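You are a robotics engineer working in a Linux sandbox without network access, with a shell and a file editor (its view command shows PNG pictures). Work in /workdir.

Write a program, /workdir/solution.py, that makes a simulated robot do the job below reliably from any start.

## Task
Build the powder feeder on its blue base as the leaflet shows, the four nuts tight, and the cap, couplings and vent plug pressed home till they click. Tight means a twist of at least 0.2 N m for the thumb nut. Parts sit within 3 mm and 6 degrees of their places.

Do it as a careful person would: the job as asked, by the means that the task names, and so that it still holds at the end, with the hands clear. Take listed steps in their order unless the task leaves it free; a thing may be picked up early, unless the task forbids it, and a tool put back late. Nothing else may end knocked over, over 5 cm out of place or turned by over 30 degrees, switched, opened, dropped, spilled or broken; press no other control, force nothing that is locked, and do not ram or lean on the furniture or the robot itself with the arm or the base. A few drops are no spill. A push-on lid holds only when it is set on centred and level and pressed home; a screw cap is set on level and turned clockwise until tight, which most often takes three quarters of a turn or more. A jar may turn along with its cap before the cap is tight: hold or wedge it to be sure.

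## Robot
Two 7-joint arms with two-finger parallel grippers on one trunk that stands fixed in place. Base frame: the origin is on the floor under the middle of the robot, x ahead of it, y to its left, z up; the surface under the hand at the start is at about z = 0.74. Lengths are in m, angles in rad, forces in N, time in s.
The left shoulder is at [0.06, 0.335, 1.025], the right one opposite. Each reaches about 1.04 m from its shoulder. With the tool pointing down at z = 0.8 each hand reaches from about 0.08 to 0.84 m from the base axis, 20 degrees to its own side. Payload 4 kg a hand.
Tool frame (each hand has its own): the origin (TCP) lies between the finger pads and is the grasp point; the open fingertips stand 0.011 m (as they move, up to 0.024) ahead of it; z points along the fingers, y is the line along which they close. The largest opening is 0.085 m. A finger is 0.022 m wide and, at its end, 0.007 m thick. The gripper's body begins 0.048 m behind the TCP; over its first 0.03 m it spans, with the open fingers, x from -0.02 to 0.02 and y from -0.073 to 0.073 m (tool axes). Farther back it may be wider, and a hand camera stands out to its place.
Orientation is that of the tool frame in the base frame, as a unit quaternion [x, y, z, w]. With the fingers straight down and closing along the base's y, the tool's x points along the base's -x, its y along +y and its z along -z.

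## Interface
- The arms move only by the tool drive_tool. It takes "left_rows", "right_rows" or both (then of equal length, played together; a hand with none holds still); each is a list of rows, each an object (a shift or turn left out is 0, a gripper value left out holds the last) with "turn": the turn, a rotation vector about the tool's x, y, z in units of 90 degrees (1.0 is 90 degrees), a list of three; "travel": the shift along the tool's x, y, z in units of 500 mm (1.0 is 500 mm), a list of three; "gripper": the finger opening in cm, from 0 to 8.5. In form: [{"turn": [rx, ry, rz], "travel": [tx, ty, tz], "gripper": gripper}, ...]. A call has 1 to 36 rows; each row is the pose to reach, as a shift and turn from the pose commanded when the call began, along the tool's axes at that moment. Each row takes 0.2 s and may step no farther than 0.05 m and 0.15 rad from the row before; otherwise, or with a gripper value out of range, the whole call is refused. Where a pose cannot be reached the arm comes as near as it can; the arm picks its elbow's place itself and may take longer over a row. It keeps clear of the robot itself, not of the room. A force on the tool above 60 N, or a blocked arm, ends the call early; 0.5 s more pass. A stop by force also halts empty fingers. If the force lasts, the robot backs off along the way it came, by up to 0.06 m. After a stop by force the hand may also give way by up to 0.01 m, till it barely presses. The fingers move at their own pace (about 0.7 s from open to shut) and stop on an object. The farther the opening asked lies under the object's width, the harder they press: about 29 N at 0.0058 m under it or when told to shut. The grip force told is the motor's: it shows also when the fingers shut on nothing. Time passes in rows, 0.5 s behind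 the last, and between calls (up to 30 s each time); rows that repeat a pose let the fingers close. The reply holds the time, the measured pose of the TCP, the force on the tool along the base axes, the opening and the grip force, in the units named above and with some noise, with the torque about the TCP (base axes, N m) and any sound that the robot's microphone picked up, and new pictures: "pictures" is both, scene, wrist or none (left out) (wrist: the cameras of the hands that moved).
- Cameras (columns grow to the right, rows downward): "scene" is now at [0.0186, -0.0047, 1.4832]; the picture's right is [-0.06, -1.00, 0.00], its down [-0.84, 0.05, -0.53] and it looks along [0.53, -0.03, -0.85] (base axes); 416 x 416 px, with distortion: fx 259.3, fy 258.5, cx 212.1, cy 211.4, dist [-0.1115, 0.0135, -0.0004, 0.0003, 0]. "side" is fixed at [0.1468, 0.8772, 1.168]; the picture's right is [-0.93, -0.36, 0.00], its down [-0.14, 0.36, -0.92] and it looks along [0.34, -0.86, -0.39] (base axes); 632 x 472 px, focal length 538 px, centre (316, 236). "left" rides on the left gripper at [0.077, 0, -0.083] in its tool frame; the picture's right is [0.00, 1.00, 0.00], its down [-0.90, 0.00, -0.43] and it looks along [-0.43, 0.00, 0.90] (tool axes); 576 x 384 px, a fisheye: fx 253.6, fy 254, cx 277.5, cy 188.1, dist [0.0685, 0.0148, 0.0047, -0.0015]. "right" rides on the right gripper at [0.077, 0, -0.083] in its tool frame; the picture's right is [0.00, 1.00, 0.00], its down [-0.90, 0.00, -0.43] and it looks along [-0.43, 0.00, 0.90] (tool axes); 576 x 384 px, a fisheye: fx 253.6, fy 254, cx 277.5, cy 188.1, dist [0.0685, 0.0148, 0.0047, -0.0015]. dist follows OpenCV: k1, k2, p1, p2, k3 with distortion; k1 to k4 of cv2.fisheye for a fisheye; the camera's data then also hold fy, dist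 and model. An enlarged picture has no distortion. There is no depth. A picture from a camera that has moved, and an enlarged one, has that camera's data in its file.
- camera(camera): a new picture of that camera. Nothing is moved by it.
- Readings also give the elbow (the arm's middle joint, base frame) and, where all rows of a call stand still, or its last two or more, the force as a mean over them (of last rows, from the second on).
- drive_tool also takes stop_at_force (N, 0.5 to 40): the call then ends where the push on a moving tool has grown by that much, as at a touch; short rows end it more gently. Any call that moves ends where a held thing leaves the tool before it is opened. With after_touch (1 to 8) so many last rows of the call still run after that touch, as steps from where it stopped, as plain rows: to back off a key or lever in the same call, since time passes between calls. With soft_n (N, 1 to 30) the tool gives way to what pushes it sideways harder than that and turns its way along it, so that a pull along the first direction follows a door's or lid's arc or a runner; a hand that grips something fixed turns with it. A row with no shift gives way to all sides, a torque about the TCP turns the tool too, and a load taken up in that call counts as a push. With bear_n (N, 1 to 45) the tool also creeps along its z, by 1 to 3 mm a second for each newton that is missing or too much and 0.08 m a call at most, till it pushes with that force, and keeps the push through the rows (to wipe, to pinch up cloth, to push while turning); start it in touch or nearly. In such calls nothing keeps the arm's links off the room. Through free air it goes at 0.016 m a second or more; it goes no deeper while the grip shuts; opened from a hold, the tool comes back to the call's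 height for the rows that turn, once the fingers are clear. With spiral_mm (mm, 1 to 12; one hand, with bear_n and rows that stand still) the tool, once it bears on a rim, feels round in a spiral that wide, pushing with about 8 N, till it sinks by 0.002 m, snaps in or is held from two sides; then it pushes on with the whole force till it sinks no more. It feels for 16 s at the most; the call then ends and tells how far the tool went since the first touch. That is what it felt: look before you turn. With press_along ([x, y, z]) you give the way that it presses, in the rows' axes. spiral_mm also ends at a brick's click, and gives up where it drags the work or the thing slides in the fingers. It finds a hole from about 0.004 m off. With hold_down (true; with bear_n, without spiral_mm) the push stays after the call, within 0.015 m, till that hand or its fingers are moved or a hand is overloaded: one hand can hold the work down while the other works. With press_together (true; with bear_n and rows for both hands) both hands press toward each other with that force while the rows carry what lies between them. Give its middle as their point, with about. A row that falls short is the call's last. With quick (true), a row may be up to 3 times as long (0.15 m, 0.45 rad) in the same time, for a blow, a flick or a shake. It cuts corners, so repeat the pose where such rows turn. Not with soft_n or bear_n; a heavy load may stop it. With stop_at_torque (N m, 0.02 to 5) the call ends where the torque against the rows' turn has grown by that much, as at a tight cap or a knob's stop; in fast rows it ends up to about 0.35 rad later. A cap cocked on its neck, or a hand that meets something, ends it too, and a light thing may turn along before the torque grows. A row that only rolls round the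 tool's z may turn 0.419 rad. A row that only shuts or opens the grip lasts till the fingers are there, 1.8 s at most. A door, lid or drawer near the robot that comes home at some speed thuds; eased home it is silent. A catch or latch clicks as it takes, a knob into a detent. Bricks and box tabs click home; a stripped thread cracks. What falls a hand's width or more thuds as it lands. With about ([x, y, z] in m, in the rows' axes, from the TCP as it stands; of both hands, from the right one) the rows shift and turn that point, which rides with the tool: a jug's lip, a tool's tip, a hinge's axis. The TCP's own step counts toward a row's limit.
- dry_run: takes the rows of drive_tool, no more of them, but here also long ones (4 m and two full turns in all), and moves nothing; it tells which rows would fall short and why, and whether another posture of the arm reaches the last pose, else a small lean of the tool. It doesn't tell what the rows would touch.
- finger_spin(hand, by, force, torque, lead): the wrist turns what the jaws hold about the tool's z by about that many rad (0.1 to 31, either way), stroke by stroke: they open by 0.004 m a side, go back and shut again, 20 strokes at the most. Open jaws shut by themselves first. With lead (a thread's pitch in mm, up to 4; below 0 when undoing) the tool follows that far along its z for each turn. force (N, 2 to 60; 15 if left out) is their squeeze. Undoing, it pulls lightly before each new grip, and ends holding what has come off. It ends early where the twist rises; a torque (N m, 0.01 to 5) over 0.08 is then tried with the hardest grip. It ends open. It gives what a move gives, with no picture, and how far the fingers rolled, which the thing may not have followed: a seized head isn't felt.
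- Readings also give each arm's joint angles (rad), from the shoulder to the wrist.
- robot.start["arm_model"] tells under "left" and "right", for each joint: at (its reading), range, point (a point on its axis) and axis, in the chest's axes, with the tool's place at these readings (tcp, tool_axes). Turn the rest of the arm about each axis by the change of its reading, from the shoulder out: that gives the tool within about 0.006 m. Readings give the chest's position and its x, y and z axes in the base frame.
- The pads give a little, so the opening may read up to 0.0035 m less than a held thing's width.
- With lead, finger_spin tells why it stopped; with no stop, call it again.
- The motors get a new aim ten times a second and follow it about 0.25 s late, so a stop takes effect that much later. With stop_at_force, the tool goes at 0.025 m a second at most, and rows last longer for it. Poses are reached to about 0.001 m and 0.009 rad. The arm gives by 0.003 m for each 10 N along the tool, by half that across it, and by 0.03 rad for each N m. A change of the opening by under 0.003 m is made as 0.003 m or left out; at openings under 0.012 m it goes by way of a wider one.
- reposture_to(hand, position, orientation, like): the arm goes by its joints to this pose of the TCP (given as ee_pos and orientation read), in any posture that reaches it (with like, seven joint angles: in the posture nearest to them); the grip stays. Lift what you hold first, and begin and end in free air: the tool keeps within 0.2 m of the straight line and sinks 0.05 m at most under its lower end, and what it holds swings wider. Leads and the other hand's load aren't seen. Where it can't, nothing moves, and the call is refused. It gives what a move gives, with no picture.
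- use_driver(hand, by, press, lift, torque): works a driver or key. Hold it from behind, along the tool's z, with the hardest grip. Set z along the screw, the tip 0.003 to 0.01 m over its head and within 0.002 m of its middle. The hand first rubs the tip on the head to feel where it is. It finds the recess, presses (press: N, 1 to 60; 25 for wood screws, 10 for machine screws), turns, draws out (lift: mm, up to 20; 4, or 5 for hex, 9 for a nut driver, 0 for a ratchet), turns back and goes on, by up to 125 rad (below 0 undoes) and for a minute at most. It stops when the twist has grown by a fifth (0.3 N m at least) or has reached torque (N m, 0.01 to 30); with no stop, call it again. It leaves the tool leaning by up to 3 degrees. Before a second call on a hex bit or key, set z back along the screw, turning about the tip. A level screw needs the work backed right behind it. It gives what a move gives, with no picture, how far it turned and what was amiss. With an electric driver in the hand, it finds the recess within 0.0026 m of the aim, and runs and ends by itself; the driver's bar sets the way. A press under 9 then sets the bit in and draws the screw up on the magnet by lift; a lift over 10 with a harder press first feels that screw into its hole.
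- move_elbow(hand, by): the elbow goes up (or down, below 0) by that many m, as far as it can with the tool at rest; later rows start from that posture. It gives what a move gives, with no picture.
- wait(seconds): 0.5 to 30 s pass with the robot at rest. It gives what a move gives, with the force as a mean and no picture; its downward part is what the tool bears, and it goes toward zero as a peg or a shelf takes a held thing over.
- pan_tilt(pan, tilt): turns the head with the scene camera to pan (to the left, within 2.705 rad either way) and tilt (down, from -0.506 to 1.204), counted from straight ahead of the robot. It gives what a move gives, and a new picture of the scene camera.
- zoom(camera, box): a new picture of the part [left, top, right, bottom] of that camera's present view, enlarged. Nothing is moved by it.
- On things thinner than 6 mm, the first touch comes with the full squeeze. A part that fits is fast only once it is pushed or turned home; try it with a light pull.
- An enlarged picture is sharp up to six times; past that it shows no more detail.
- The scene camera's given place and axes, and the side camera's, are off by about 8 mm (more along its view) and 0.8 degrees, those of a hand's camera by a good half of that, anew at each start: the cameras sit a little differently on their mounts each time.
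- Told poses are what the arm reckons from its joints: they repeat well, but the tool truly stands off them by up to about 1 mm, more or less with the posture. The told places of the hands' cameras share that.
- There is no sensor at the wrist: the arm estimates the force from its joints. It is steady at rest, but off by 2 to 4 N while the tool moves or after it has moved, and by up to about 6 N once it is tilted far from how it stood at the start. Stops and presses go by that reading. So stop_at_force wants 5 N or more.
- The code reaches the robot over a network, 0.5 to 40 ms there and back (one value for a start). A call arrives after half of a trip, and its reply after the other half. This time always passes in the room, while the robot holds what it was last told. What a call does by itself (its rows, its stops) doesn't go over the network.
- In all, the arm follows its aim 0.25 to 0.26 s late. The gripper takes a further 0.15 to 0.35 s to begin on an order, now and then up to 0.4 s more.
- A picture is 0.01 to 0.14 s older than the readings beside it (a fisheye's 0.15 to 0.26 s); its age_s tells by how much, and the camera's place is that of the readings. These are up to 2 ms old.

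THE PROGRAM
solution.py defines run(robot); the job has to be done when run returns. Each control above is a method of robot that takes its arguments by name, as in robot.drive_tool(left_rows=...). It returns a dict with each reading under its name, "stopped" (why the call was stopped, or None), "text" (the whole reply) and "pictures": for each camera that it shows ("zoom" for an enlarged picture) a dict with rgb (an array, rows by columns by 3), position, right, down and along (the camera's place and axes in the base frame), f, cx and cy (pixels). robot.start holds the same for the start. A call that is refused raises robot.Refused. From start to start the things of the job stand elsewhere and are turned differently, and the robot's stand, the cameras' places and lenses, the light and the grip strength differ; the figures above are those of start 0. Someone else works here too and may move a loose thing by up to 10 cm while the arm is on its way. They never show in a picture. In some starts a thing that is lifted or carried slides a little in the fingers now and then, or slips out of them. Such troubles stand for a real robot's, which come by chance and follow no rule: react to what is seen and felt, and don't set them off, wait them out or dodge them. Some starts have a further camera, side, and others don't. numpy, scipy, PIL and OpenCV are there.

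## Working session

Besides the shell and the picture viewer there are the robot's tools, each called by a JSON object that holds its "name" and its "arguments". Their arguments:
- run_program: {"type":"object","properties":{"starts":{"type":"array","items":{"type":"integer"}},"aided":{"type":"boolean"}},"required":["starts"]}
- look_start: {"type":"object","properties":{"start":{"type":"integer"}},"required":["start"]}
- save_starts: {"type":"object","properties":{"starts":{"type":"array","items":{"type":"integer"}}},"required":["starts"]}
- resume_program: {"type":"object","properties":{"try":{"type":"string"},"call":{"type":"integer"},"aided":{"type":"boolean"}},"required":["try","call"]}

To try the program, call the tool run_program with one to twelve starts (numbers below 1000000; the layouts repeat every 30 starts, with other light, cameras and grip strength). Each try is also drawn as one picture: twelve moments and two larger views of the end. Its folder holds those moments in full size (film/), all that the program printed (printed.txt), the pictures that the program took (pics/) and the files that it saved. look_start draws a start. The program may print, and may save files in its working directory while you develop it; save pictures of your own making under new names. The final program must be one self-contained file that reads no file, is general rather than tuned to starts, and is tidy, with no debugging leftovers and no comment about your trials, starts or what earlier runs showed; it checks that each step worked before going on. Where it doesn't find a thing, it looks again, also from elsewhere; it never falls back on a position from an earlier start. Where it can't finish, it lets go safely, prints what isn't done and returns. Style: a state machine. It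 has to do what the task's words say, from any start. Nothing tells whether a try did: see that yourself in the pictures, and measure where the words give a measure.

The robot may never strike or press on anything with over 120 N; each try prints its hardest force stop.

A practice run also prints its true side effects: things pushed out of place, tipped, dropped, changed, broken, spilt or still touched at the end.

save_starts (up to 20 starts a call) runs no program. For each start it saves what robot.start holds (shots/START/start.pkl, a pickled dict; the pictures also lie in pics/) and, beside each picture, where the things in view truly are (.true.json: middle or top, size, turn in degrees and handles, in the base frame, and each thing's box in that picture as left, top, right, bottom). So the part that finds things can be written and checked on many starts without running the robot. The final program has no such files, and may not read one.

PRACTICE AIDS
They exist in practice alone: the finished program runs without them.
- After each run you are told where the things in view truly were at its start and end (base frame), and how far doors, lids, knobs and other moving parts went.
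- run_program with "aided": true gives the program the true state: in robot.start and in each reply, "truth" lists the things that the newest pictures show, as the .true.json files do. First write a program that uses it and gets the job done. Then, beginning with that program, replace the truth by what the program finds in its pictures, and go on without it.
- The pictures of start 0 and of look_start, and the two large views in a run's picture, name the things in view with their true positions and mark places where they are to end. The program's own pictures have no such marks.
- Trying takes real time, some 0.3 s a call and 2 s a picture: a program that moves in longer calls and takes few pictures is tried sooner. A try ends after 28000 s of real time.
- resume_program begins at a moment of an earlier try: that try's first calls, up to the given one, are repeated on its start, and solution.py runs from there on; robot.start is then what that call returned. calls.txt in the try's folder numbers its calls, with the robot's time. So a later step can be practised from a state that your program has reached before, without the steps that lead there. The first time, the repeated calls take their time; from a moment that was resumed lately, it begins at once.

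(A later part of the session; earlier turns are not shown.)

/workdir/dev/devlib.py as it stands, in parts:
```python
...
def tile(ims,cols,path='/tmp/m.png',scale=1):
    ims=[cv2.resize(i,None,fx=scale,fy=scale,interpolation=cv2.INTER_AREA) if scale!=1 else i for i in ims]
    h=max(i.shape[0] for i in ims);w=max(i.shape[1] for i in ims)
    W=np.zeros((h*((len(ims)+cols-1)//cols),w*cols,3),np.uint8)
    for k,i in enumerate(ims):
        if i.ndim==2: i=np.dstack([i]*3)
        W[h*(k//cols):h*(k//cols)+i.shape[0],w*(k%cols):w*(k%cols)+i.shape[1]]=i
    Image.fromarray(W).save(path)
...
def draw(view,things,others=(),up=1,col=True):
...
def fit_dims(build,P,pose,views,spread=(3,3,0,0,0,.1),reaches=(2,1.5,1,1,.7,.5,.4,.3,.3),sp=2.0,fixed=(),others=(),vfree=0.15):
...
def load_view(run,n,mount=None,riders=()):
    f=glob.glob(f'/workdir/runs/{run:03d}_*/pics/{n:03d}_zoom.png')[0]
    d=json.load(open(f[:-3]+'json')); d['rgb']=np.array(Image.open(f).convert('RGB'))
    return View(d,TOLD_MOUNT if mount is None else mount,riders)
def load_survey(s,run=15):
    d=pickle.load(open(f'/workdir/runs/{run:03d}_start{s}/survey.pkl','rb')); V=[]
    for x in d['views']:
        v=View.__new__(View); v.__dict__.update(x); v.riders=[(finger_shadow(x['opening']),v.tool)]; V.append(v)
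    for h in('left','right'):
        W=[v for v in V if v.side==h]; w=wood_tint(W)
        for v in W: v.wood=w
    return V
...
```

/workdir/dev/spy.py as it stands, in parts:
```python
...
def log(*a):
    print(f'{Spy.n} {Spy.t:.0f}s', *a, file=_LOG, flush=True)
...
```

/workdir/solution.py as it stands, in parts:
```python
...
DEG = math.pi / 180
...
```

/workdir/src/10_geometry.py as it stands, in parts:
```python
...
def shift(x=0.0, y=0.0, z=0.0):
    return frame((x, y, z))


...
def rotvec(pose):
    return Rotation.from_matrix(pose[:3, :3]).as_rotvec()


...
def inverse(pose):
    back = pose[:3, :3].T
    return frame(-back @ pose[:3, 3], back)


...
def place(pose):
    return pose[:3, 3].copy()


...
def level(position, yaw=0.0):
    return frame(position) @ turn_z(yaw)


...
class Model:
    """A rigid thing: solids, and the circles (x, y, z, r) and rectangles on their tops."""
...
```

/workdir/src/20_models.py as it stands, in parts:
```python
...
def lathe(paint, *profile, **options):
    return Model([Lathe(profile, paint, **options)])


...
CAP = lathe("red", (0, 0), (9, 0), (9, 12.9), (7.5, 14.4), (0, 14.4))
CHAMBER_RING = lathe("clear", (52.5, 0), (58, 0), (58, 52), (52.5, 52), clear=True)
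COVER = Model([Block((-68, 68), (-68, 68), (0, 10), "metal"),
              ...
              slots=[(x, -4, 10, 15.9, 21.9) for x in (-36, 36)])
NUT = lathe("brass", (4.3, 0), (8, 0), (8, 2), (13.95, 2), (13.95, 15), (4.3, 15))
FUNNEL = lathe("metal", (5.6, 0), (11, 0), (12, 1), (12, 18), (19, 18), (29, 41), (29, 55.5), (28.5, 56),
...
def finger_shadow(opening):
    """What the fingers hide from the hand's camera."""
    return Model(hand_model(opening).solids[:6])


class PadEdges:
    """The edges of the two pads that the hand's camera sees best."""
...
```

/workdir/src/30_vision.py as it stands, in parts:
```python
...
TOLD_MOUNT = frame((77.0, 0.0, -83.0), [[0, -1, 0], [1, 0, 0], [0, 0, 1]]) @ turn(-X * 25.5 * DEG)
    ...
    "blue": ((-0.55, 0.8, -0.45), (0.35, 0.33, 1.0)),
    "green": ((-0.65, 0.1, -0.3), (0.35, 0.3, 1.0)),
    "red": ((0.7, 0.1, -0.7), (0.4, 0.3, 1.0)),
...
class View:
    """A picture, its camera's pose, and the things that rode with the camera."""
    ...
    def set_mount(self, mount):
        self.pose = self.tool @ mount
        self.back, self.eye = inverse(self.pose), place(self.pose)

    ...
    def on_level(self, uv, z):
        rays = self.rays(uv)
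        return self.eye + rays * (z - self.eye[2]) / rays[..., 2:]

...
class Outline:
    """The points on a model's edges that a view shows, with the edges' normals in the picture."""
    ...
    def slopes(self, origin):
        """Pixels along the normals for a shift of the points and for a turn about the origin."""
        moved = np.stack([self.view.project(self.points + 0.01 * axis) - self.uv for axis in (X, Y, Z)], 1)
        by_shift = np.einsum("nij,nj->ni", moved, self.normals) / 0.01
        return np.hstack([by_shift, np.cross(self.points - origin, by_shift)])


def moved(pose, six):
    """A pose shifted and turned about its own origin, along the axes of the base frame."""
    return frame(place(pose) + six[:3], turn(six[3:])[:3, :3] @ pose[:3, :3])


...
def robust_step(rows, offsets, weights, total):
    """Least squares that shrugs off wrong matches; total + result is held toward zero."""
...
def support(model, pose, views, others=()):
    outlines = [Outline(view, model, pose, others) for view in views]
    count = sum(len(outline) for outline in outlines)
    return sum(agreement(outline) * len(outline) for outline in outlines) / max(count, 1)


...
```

View /tmp/m.png

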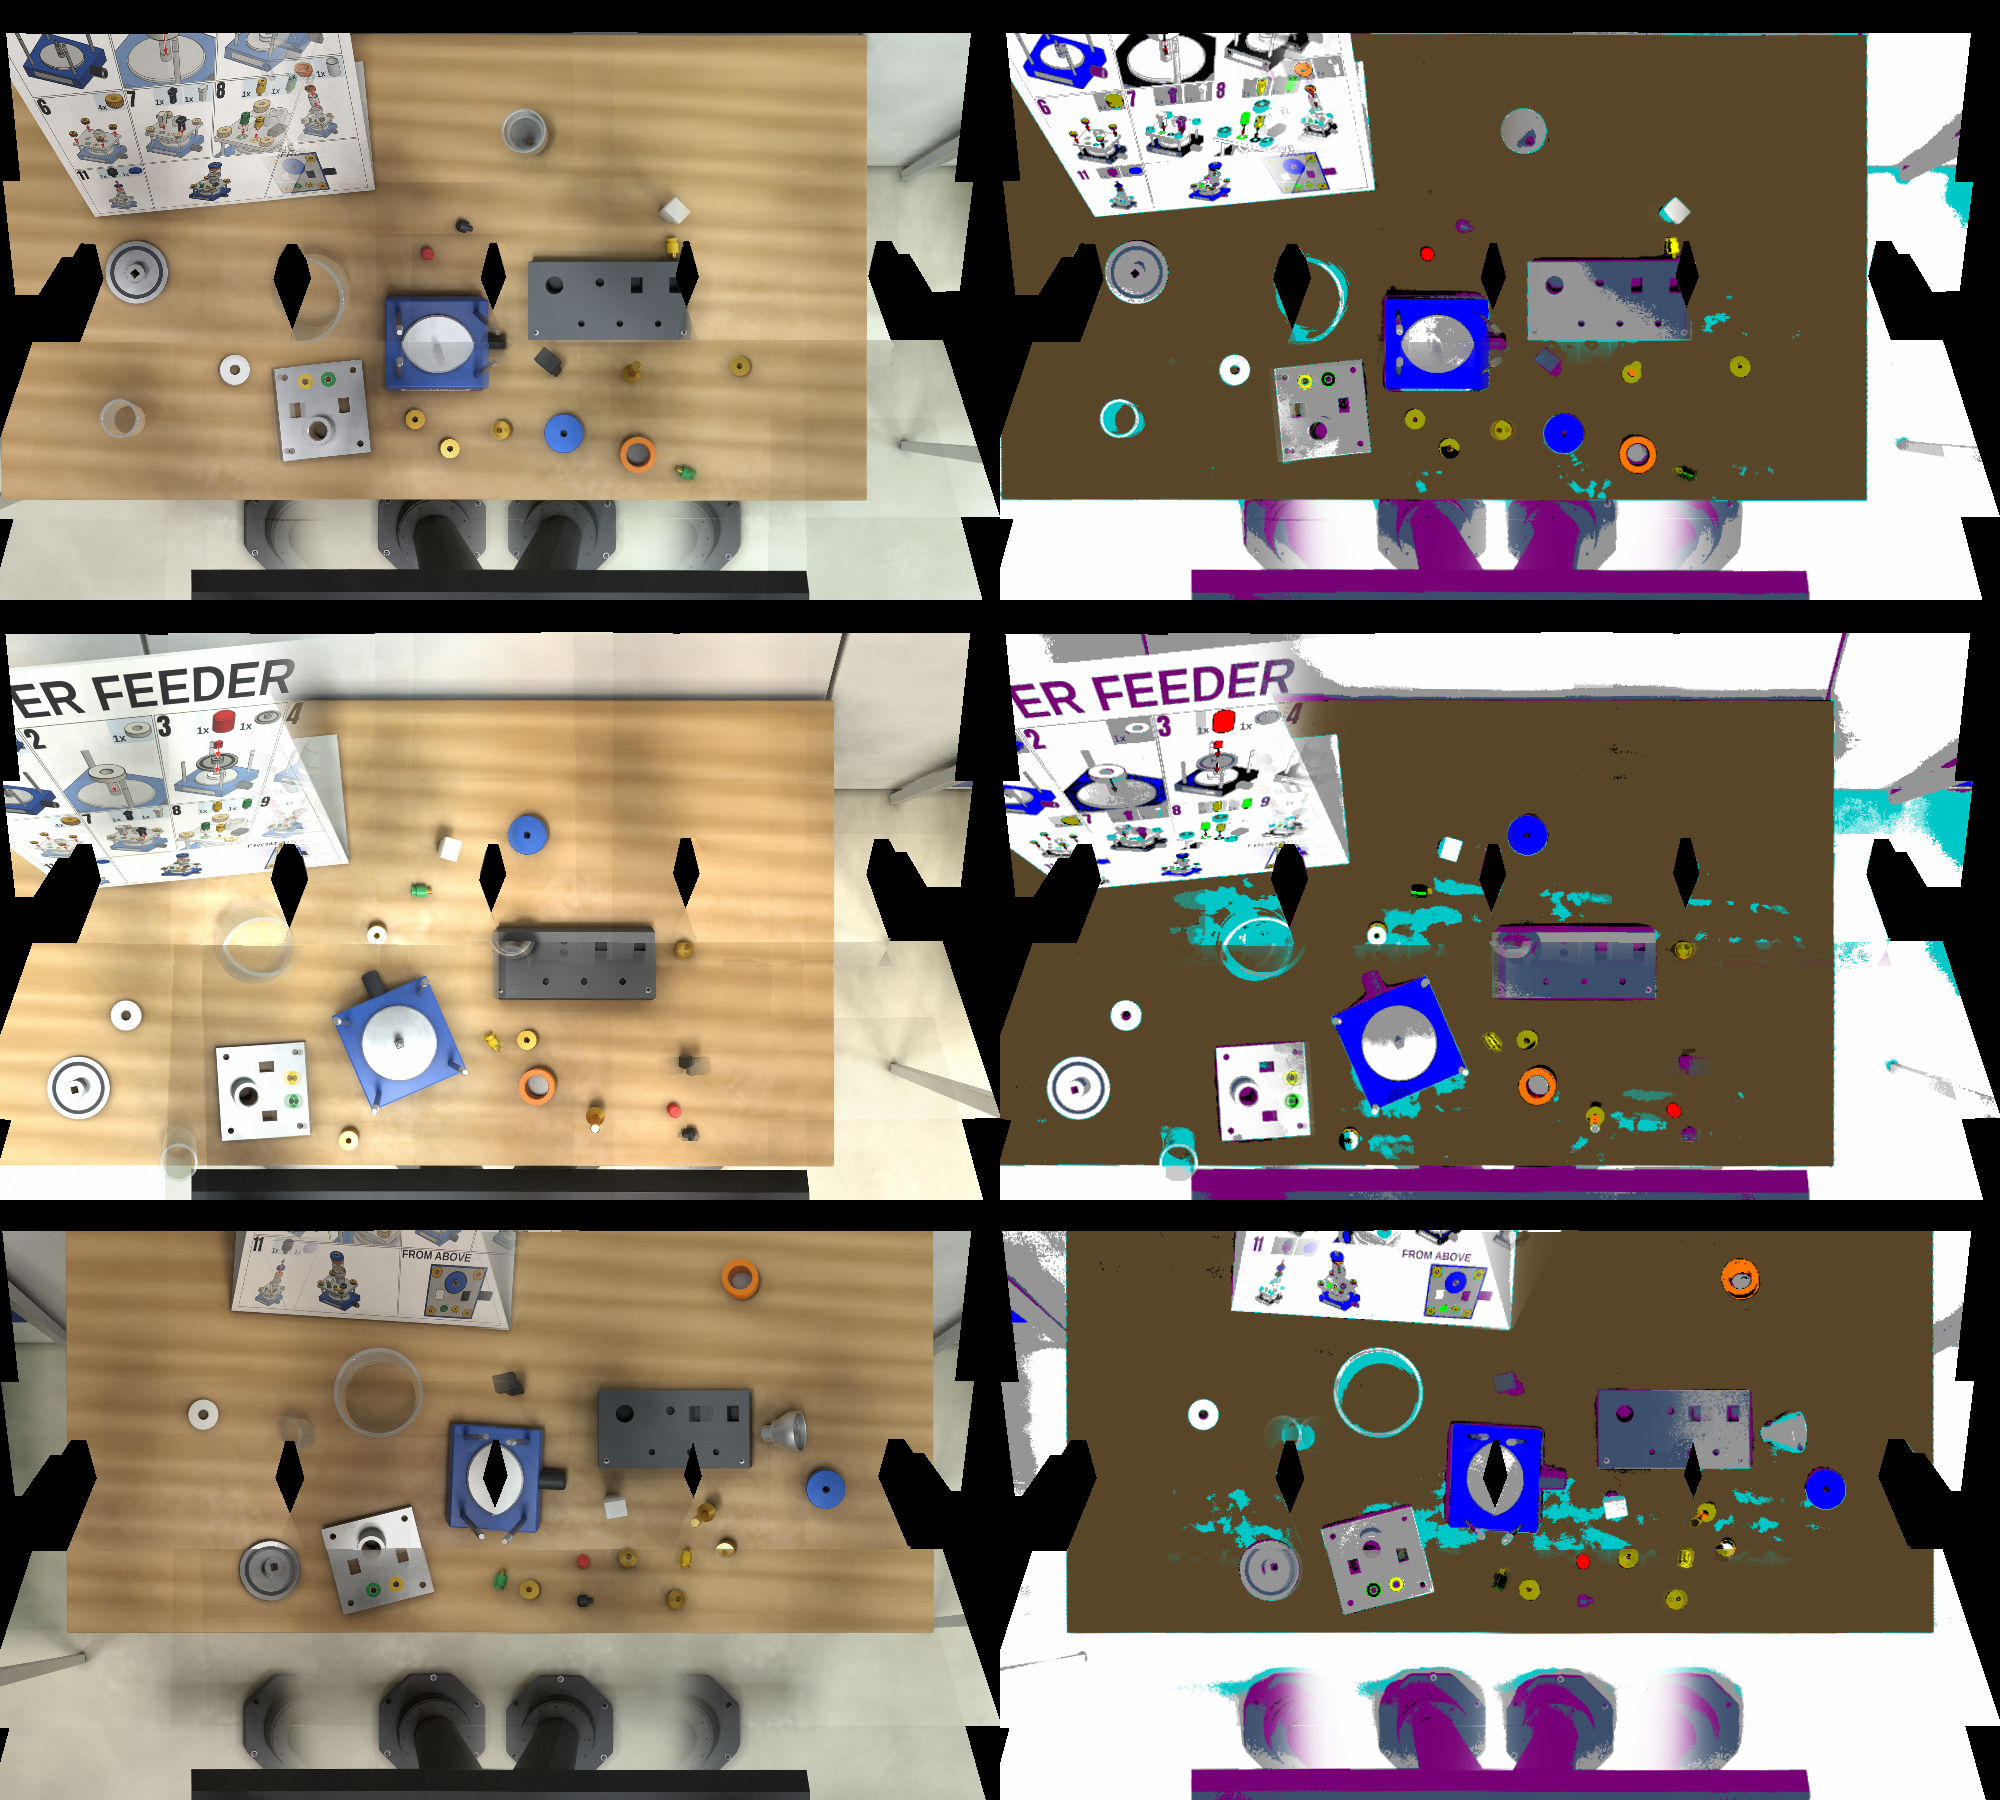

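View /workdir/start0/pics/000_scene.png

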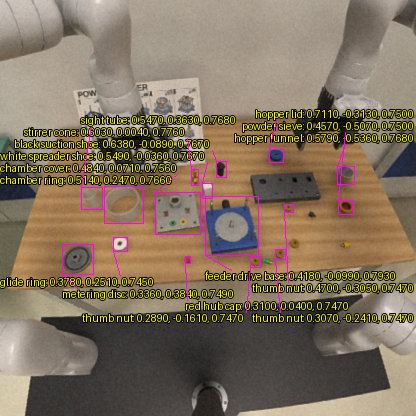

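View /workdir/start0/pics/000_side.png

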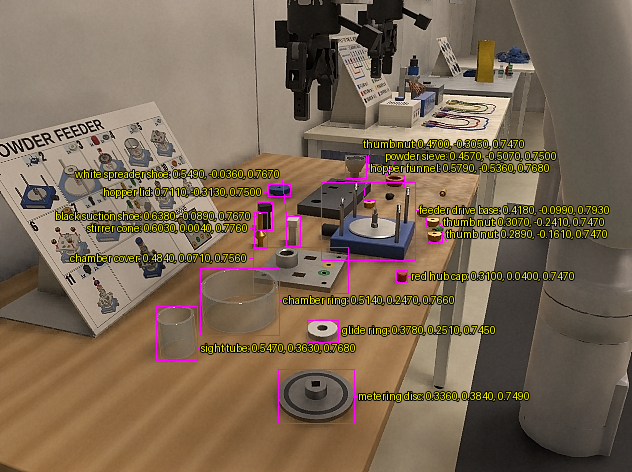

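```bash
cd /workdir && cat > /tmp/t6.py <<'EOF'
exec(open('/workdir/dev/devlib.py').read())
from collections import defaultdict
for s in (1,2,3,4,5,6,7,8,9,12,21,25):
    V=load_survey(s); G=[];O=[];Yl=[]
    for v in V:
        uu,vv=np.meshgrid(np.arange(192)*3+1.5,np.arange(192)*3+1.5); P=v.on_level(np.dstack([uu,vv]),745)
        if v.eye[0]>500: continue
        t=v.tints-v.wood
        g=(t[...,0]<-.35)&(t[...,1]<.35)&(t[...,0]+t[...,1]*-1<-.3)&(P[...,0]<600)
        g=cv2.erode(g.astype(np.uint8),np.ones((2,2)))>0
        G.append(t[g])
    x=np.vstack(G); print(s,len(x),*[np.percentile(x[:,i],(10,50,90)) for i in range(3)], V[0].wood, V[-1].wood)
EOF
python /tmp/t6.py; python /tmp/t4.py | tail -18
```

```text
1 637 [-1.06 -0.98 -0.75] [-0.24 -0.2  -0.12] [-0.2  -0.09  0.09] [ 0.17 -0.36  4.93] [ 0.19 -0.37  4.95]
2 782 [-1.04 -0.95 -0.76] [-0.26 -0.2  -0.11] [-0.18 -0.05  0.06] [ 0.14 -0.32  5.12] [ 0.18 -0.31  5.01]
3 206 [-0.96 -0.93 -0.67] [-0.19 -0.17 -0.02] [-0.02  0.    0.03] [ 0.25 -0.39  4.87] [ 0.22 -0.36  4.83]
4 393 [-1.06 -0.99 -0.73] [-0.24 -0.19 -0.07] [-0.2   0.08  0.13] [ 0.2  -0.33  4.95] [ 0.18 -0.32  4.93]
5 329 [-1.07 -0.98 -0.81] [-0.3  -0.23 -0.16] [-0.19 -0.03  0.13] [ 0.23 -0.39  5.04] [ 0.22 -0.38  5.08]
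6 629 [-1.01 -0.94 -0.73] [-0.26 -0.19 -0.07] [-0.2  -0.04  0.08] [ 0.28 -0.38  5.09] [ 0.21 -0.34  5.06]
7 823 [-1.16 -0.89 -0.72] [-0.26 -0.16 -0.09] [-0.2  -0.01  0.1 ] [ 0.16 -0.33  4.94] [ 0.22 -0.36  5.05]
8 643 [-1.05 -0.95 -0.82] [-0.23 -0.18 -0.13] [-0.29 -0.04  0.11] [ 0.23 -0.35  4.95] [ 0.22 -0.34  5.03]
9 142 [-0.92 -0.79 -0.56] [-0.18 -0.11  0.05] [-0.17 -0.01  0.04] [ 0.19 -0.38  5.17] [ 0.18 -0.39  4.94]
12 289 [-0.92 -0.81 -0.54] [-0.17 -0.12  0.05] [-0.19 -0.02  0.04] [ 0.2  -0.36  5.2 ] [ 0.15 -0.31  5.29]
21 542 [-1.08 -0.99 -0.77] [-0.27 -0.2  -0.13] [-0.3  -0.09  0.1 ] [ 0.17 -0.34  4.96] [ 0.21 -0.35  4.86]
25 572 [-1.02 -0.89 -0.68] [-0.23 -0.17 -0.03] [-0.24  0.07  0.11] [ 0.25 -0.38  5.  ] [ 0.23 -0.35  5.02]
25 [ 0.25 -0.37  5.01] [0.   0.02 0.06] [ 0.23 -0.35  4.99] [0.01 0.02 0.08]
black black suction shoe       [-0.19 -0.1  -0.06 -0.04 -0.01] [0.05 0.13 0.18 0.24 0.35] [-1.21 -1.   -0.84 -0.68 -0.26]
black feeder drive base        [-0.46 -0.2  -0.19 -0.17 -0.06] [0.17 0.32 0.34 0.36 0.78] [-1.21 -0.98 -0.82 -0.62 -0.4 ]
blue feeder drive base         [-0.54 -0.47 -0.39 -0.32 -0.12] [0.33 0.65 0.73 0.79 0.85] [-0.73 -0.53 -0.42 -0.29 -0.15]
blue hopper lid                [-0.7  -0.65 -0.6  -0.36 -0.07] [0.28 0.72 0.85 0.89 0.95] [-0.89 -0.52 -0.45 -0.36 -0.18]
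brass stirrer cone             [0.02 0.08 0.12 0.17 0.24] [-0.69 -0.57 -0.51 -0.42 -0.09] [-0.68 -0.56 -0.44 -0.29 -0.06]
brass thumb nut                [-0.08  0.02  0.04  0.06  0.19] [-0.6  -0.5  -0.4  -0.21  0.01] [-0.69 -0.44 -0.28 -0.1   0.28]
clear chamber ring             [-0.15 -0.12 -0.08 -0.05 -0.03] [0.03 0.08 0.13 0.19 0.25] [-0.12 -0.03  0.02  0.07  0.13]
clear sight tube               [-0.15 -0.12 -0.09 -0.06 -0.03] [0.04 0.09 0.15 0.19 0.24] [-0.14 -0.04  0.02  0.07  0.15]
metal chamber cover            [-0.21 -0.2  -0.19 -0.18 -0.06] [0.12 0.3  0.32 0.33 0.35] [-0.37  0.05  0.17  0.3   0.5 ]
metal feeder drive base        [-0.37 -0.23 -0.2  -0.19 -0.18] [0.3  0.32 0.34 0.44 0.71] [-0.66 -0.31  0.05  0.34  0.63]
metal hopper funnel            [-0.2  -0.19 -0.19 -0.16 -0.02] [0.07 0.29 0.31 0.33 0.35] [-0.63 -0.37 -0.19  0.02  0.2 ]
metal metering disc            [-0.21 -0.2  -0.19 -0.19 -0.13] [0.25 0.32 0.33 0.34 0.36] [-0.67 -0.24 -0.07  0.09  0.32]
orange powder sieve            [0.13 0.25 0.3  0.34 0.39] [-0.62 -0.44 -0.34 -0.17  0.01] [-0.78 -0.52 -0.31 -0.17 -0.07]
red red hub cap                [0.16 0.5  0.66 0.75 0.84] [-0.01  0.04  0.09  0.21  0.28] [-1.03 -0.86 -0.72 -0.52 -0.24]
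white glide ring               [-0.19 -0.18 -0.17 -0.13 -0.06] [0.13 0.24 0.28 0.3  0.31] [-0.22  0.1   0.33  0.4   0.45]
white white spreader shoe      [-0.19 -0.16 -0.13 -0.1  -0.04] [0.1  0.19 0.24 0.28 0.32] [-0.17  0.02  0.14  0.27  0.42]
wood                           [-0.02 -0.01  0.    0.01  0.02] [-0.04 -0.02  0.    0.01  0.04] [-0.17 -0.05  0.    0.04  0.1 ]
```

```bash
cd /workdir && cat > /tmp/t7.py <<'EOF'
exec(open('/workdir/dev/devlib.py').read())
M=pickle.load(open('runs/010_start0/mounts.pkl','rb')); print({k:place(v) for k,v in M.items()} if isinstance(M,dict) else M)
os.system("grep -n 'ring' runs/011_start0/log.txt | head -30")
V=[load_view(11,n,M['left'] if isinstance(M,dict) else M[0]) for n in (108,112,121,125)]
for v in V: print(v.eye)
tile([v.rgb for v in V],4)
EOF
python /tmp/t7.py
```

```text
104:93 94s ring top [514.77 246.91 739.64] z-axis[0. 0.] yaw 0.0 0.7753051718029654
106:96 96s ring obl [514.55 246.71 739.33] z-axis[0. 0.] yaw 0.0 0.7431503953231172
107:96 96s ring both [514.6  246.79 739.38] z-axis[0. 0.] yaw 0.0 0.7390560269067086 0.7405234853255828
113:101 100s ring shut [514.54 246.77 739.38] z-axis[0. 0.] yaw 0.0 0.43379148161588715 w 6.0
116:104 102s ring in hand: free [-0.9   0.35  0.85] [-0.66 -0.3   0.  ] 0.7168093678499163 tight [-0.09 -0.01  0.01] [ 0.02 -0.34 -0.  ] 0.4642049076102383
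119:107 106s ring recv top [ 401.08 -100.37  740.49] z-axis[0. 0.] yaw 3.9 0.7730476289608731
121:110 109s ring in hand: free [-0.92  0.37  0.97] [-0.59  0.11  0.  ] 0.6568259144538938 tight [-0.03 -0.09  0.02] [ 0.02 -0.02 -0.  ] 0.4044126527826541
122:111 109s ring recv obl [ 401.17 -100.5   739.89] z-axis[0. 0.] yaw 3.8 0.7439475341817676
123:111 109s ring recv both [ 401.11 -100.4   740.26] z-axis[0. 0.] yaw 3.8 0.767416031739381 0.7435321659914028
132:118 118s ring placed [ 0.09 -0.01  0.06] [-0.62 -0.17 -0.  ] 0.5754124682158637
{'left': array([ 73.75,  -3.62, -77.32]), 'right': array([ 75.82,  -0.21, -79.44])}
[510.56 250.53 916.72]
[588.06 306.33 918.02]
[587.26 305.64 908.43]
[396.31 -96.24 996.6 ]
```

```bash
cd /workdir && cat > /tmp/t7.py <<'EOF'
exec(open('/workdir/dev/devlib.py').read())
M=pickle.load(open('runs/010_start0/mounts.pkl','rb'))
V=[load_view(11,n,M['left']) for n in (108,112)]
for v in V: v.riders=[(finger_shadow(23),v.tool)]
def b(ro,ri,h,c): return lathe('clear',(ri,0),(ro,0),(ro,h-c),(ro-c,h),(ri,h),clear=True)
def b2(ro,ri,h): return lathe('clear',(ri,0),(ro,0),(ro,h),(ri,h),clear=True)
P,p,m,dv=fit_dims(b2,dict(ro=57.6,ri=52.6,h=52),level((514.6,246.8,739.4)),V,spread=(2,2,1,0,0,0),fixed=('h',),reaches=(.7,.5,.4,.3,.3))
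tile([draw(v,[(m,shift(*d)@p)],up=2) for v,d in zip(V,dv)],2)
EOF
python /tmp/t7.py
```

```text
{'ro': 57.01, 'ri': 52.35, 'h': 52.0} [515.02 247.07 740.35] 0.0 sup [0.79 0.71]
```

View /tmp/m.png

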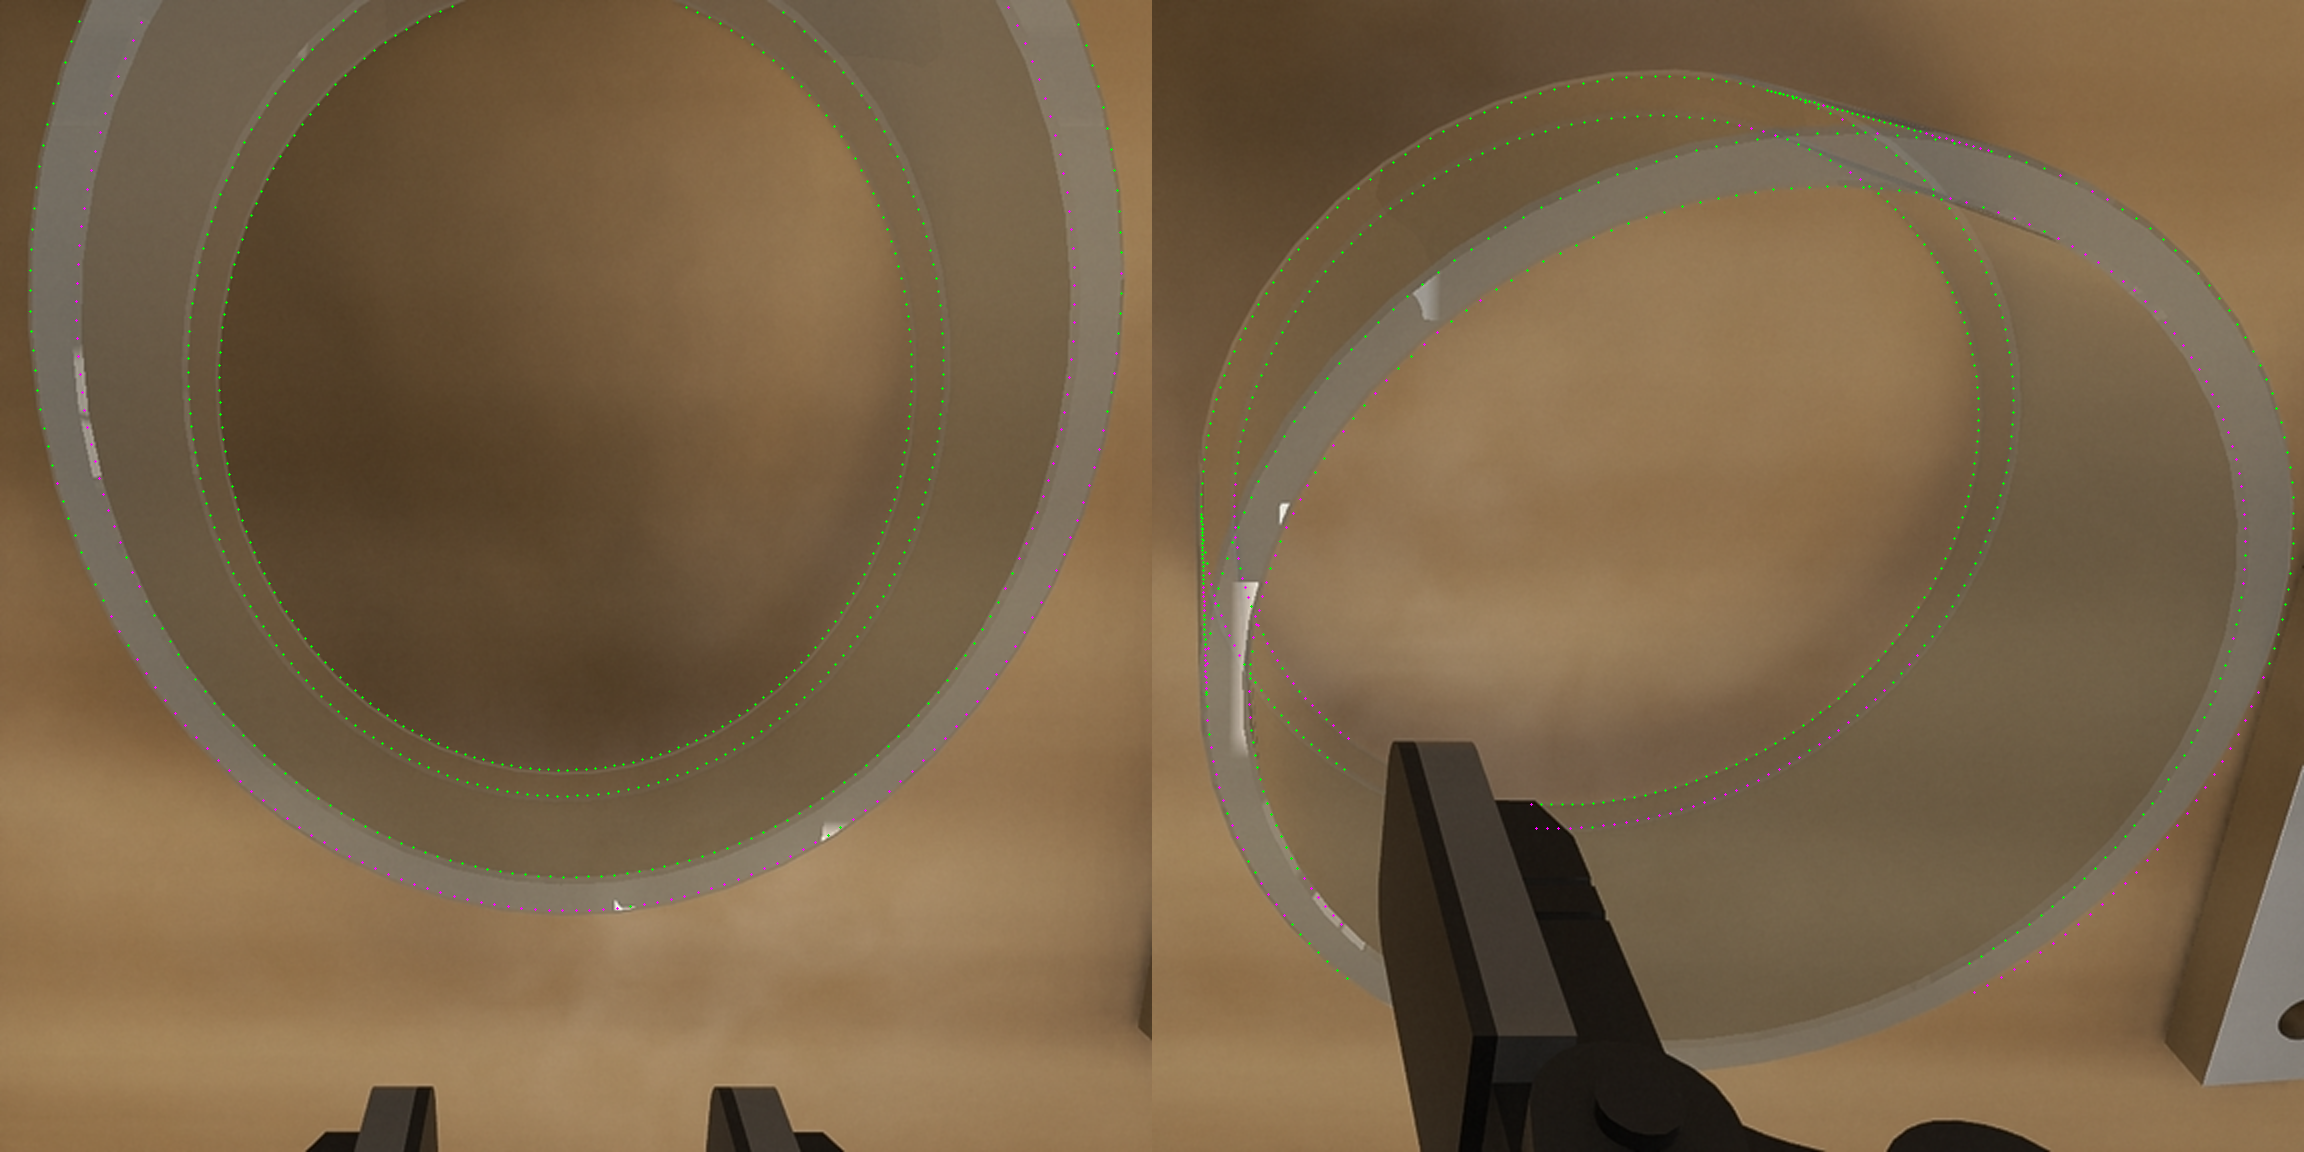

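```bash
cd /workdir && python - <<'EOF'
import re
p='src/20_models.py'; t=open(p).read()
t=t.replace('(52.5, 0), (58, 0), (58, 52), (52.5, 52)','(52.6, 0), (57.5, 0), (57.5, 52), (52.6, 52)')
t=t.replace('lathe("brass", (4.3, 0), (8, 0), (8, 2), (13.95, 2), (13.95, 15), (4.3, 15))','lathe("brass", (4.3, 0), (8, 0), (8, 3), (13.8, 3), (13.8, 15), (4.3, 15))')
open(p,'w').write(t)
p='src/30_vision.py'; t=open(p).read()
t=t.replace('"green": ((-0.65, 0.1, -0.3), (0.35, 0.3, 1.0))','"green": ((-0.9, -0.15, -0.15), (0.45, 0.3, 1.0))')
open(p,'w').write(t)
EOF
grep -n "drive l\|drive r" runs/015_start1/log.txt | head -8; ls runs/015_start1/pics | head -14
cat > /tmp/t8.py <<'EOF'
exec(open('/workdir/dev/devlib.py').read())
import re
def lv(s,f):
    d=json.load(open(f[:-3]+'json')); d['rgb']=np.array(Image.open(f).convert('RGB')); return View(d)
sets=[]
for s in (1,2,3,4,5,6,7,8,9,12,21,25):
    F=sorted(glob.glob(f'/workdir/runs/015_start{s}/pics/*_zoom.png'))[:6]
    W=[float(x) for x in re.findall(r' w([\d.]+) ',open(f'/workdir/runs/015_start{s}/log.txt').read())[:6]]
    d=pickle.load(open(f'/workdir/runs/015_start{s}/survey.pkl','rb'))['calib']
    for k,h in enumerate(('left','right')):
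        sets.append(([(lv(s,f),w) for f,w in zip(F[3*k:3*k+3],W[3*k:3*k+3])],d[h][0]))
def cal(shots,mount):
    shots=[(v,Model([PadEdges(w)])) for v,w in shots]
    spread=np.array([5,5,5,.015,.015,.015]); total=np.r_[place(mount)-place(TOLD_MOUNT),rotvec(mount@inverse(TOLD_MOUNT))]/spread
    for reach in (.7,.5,.4,.3):
        rows,offsets,weights=[],[],[]
        for view,pads in shots:
            view.set_mount(mount); o=Outline(view,pads,view.tool); px=max(reach*o.scale,1.5); a,w=o.offsets(px)
            rows.append(-o.slopes(view.eye)@(np.kron(np.eye(2),view.tool[:3,:3])*spread)/px); offsets.append(a/px); weights.append(w)
        ch=robust_step(np.vstack(rows),np.concatenate(offsets),np.concatenate(weights),total); total+=ch; mount=moved(mount,ch*spread)
    return np.r_[place(mount)-place(TOLD_MOUNT),rotvec(mount@inverse(TOLD_MOUNT))/DEG,np.mean([support(p,v.tool,[v]) for v,p in shots])]
for PAD_LENGTH in (37.0,37.2,37.4,37.6):
    R=np.array([cal(*x) for x in sets]); print(PAD_LENGTH,R.mean(0),R.std(0), '%.4f'%R[:,6].mean())
EOF
python /tmp/t8.py
```

```text
1:1 1s   drive l n1  [ 445.5  114.  1099.7] F [-0.2  0.  -0.2] w50.5 g0 j [1.3  1.53 2.5 ] 
2:4 4s   drive l n1  [ 445.5  114.  1099.7] F [-0.2  0.  -0.3] w28.5 g0 j [1.3  1.53 2.5 ] 
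3:7 6s   drive l n1  [ 445.5  114.  1099.7] F [-0.2  0.  -0.3] w84.7 g0 j [1.3  1.53 2.5 ] 
5:10 9s   drive r n1  [ 449.5 -305.8 1062.2] F [-0.3  0.   0.2] w50.5 g0 j [1.56 1.55 2.44] 
6:13 11s   drive r n1  [ 449.5 -305.8 1062.2] F [-0.3  0.   0.2] w28.5 g0 j [1.56 1.55 2.44] 
7:16 14s   drive r n1  [ 449.5 -305.8 1062.2] F [-0.3  0.   0.2] w85.1 g0 j [1.56 1.55 2.44] 
9:19 20s   drive l n22  [ 339.5  484.4 1053.8] F [-1.2  0.6  1.9] w84.7 g0 j [1.8  1.31 0.8 ] 
10:20 21s   drive l n3  [ 329.9  520.3 1050.5] F [-1.3 -1.   0.8] w84.7 g0 j [1.78 1.3  0.64] 
000_left.json
000_left.png
000_right.json
000_right.png
000_scene.json
000_scene.png
000_side.json
000_side.png
003_zoom.json
003_zoom.png
006_zoom.json
006_zoom.png
010_zoom.json
010_zoom.png
37.0 [ 0.45  0.37 -0.4   0.08  0.07  0.08  0.92] [3.05 2.74 3.83 0.22 0.22 0.26 0.05] 0.9161
37.2 [ 0.22  0.38 -0.73  0.08  0.23  0.08  0.92] [3.02 2.75 3.85 0.22 0.22 0.26 0.05] 0.9190
37.4 [ 0.03  0.37 -1.03  0.08  0.36  0.08  0.92] [3.01 2.74 3.85 0.22 0.23 0.27 0.05] 0.9178
37.6 [-0.14  0.36 -1.3   0.07  0.48  0.08  0.91] [3.01 2.73 3.87 0.23 0.23 0.28 0.05] 0.9136
```

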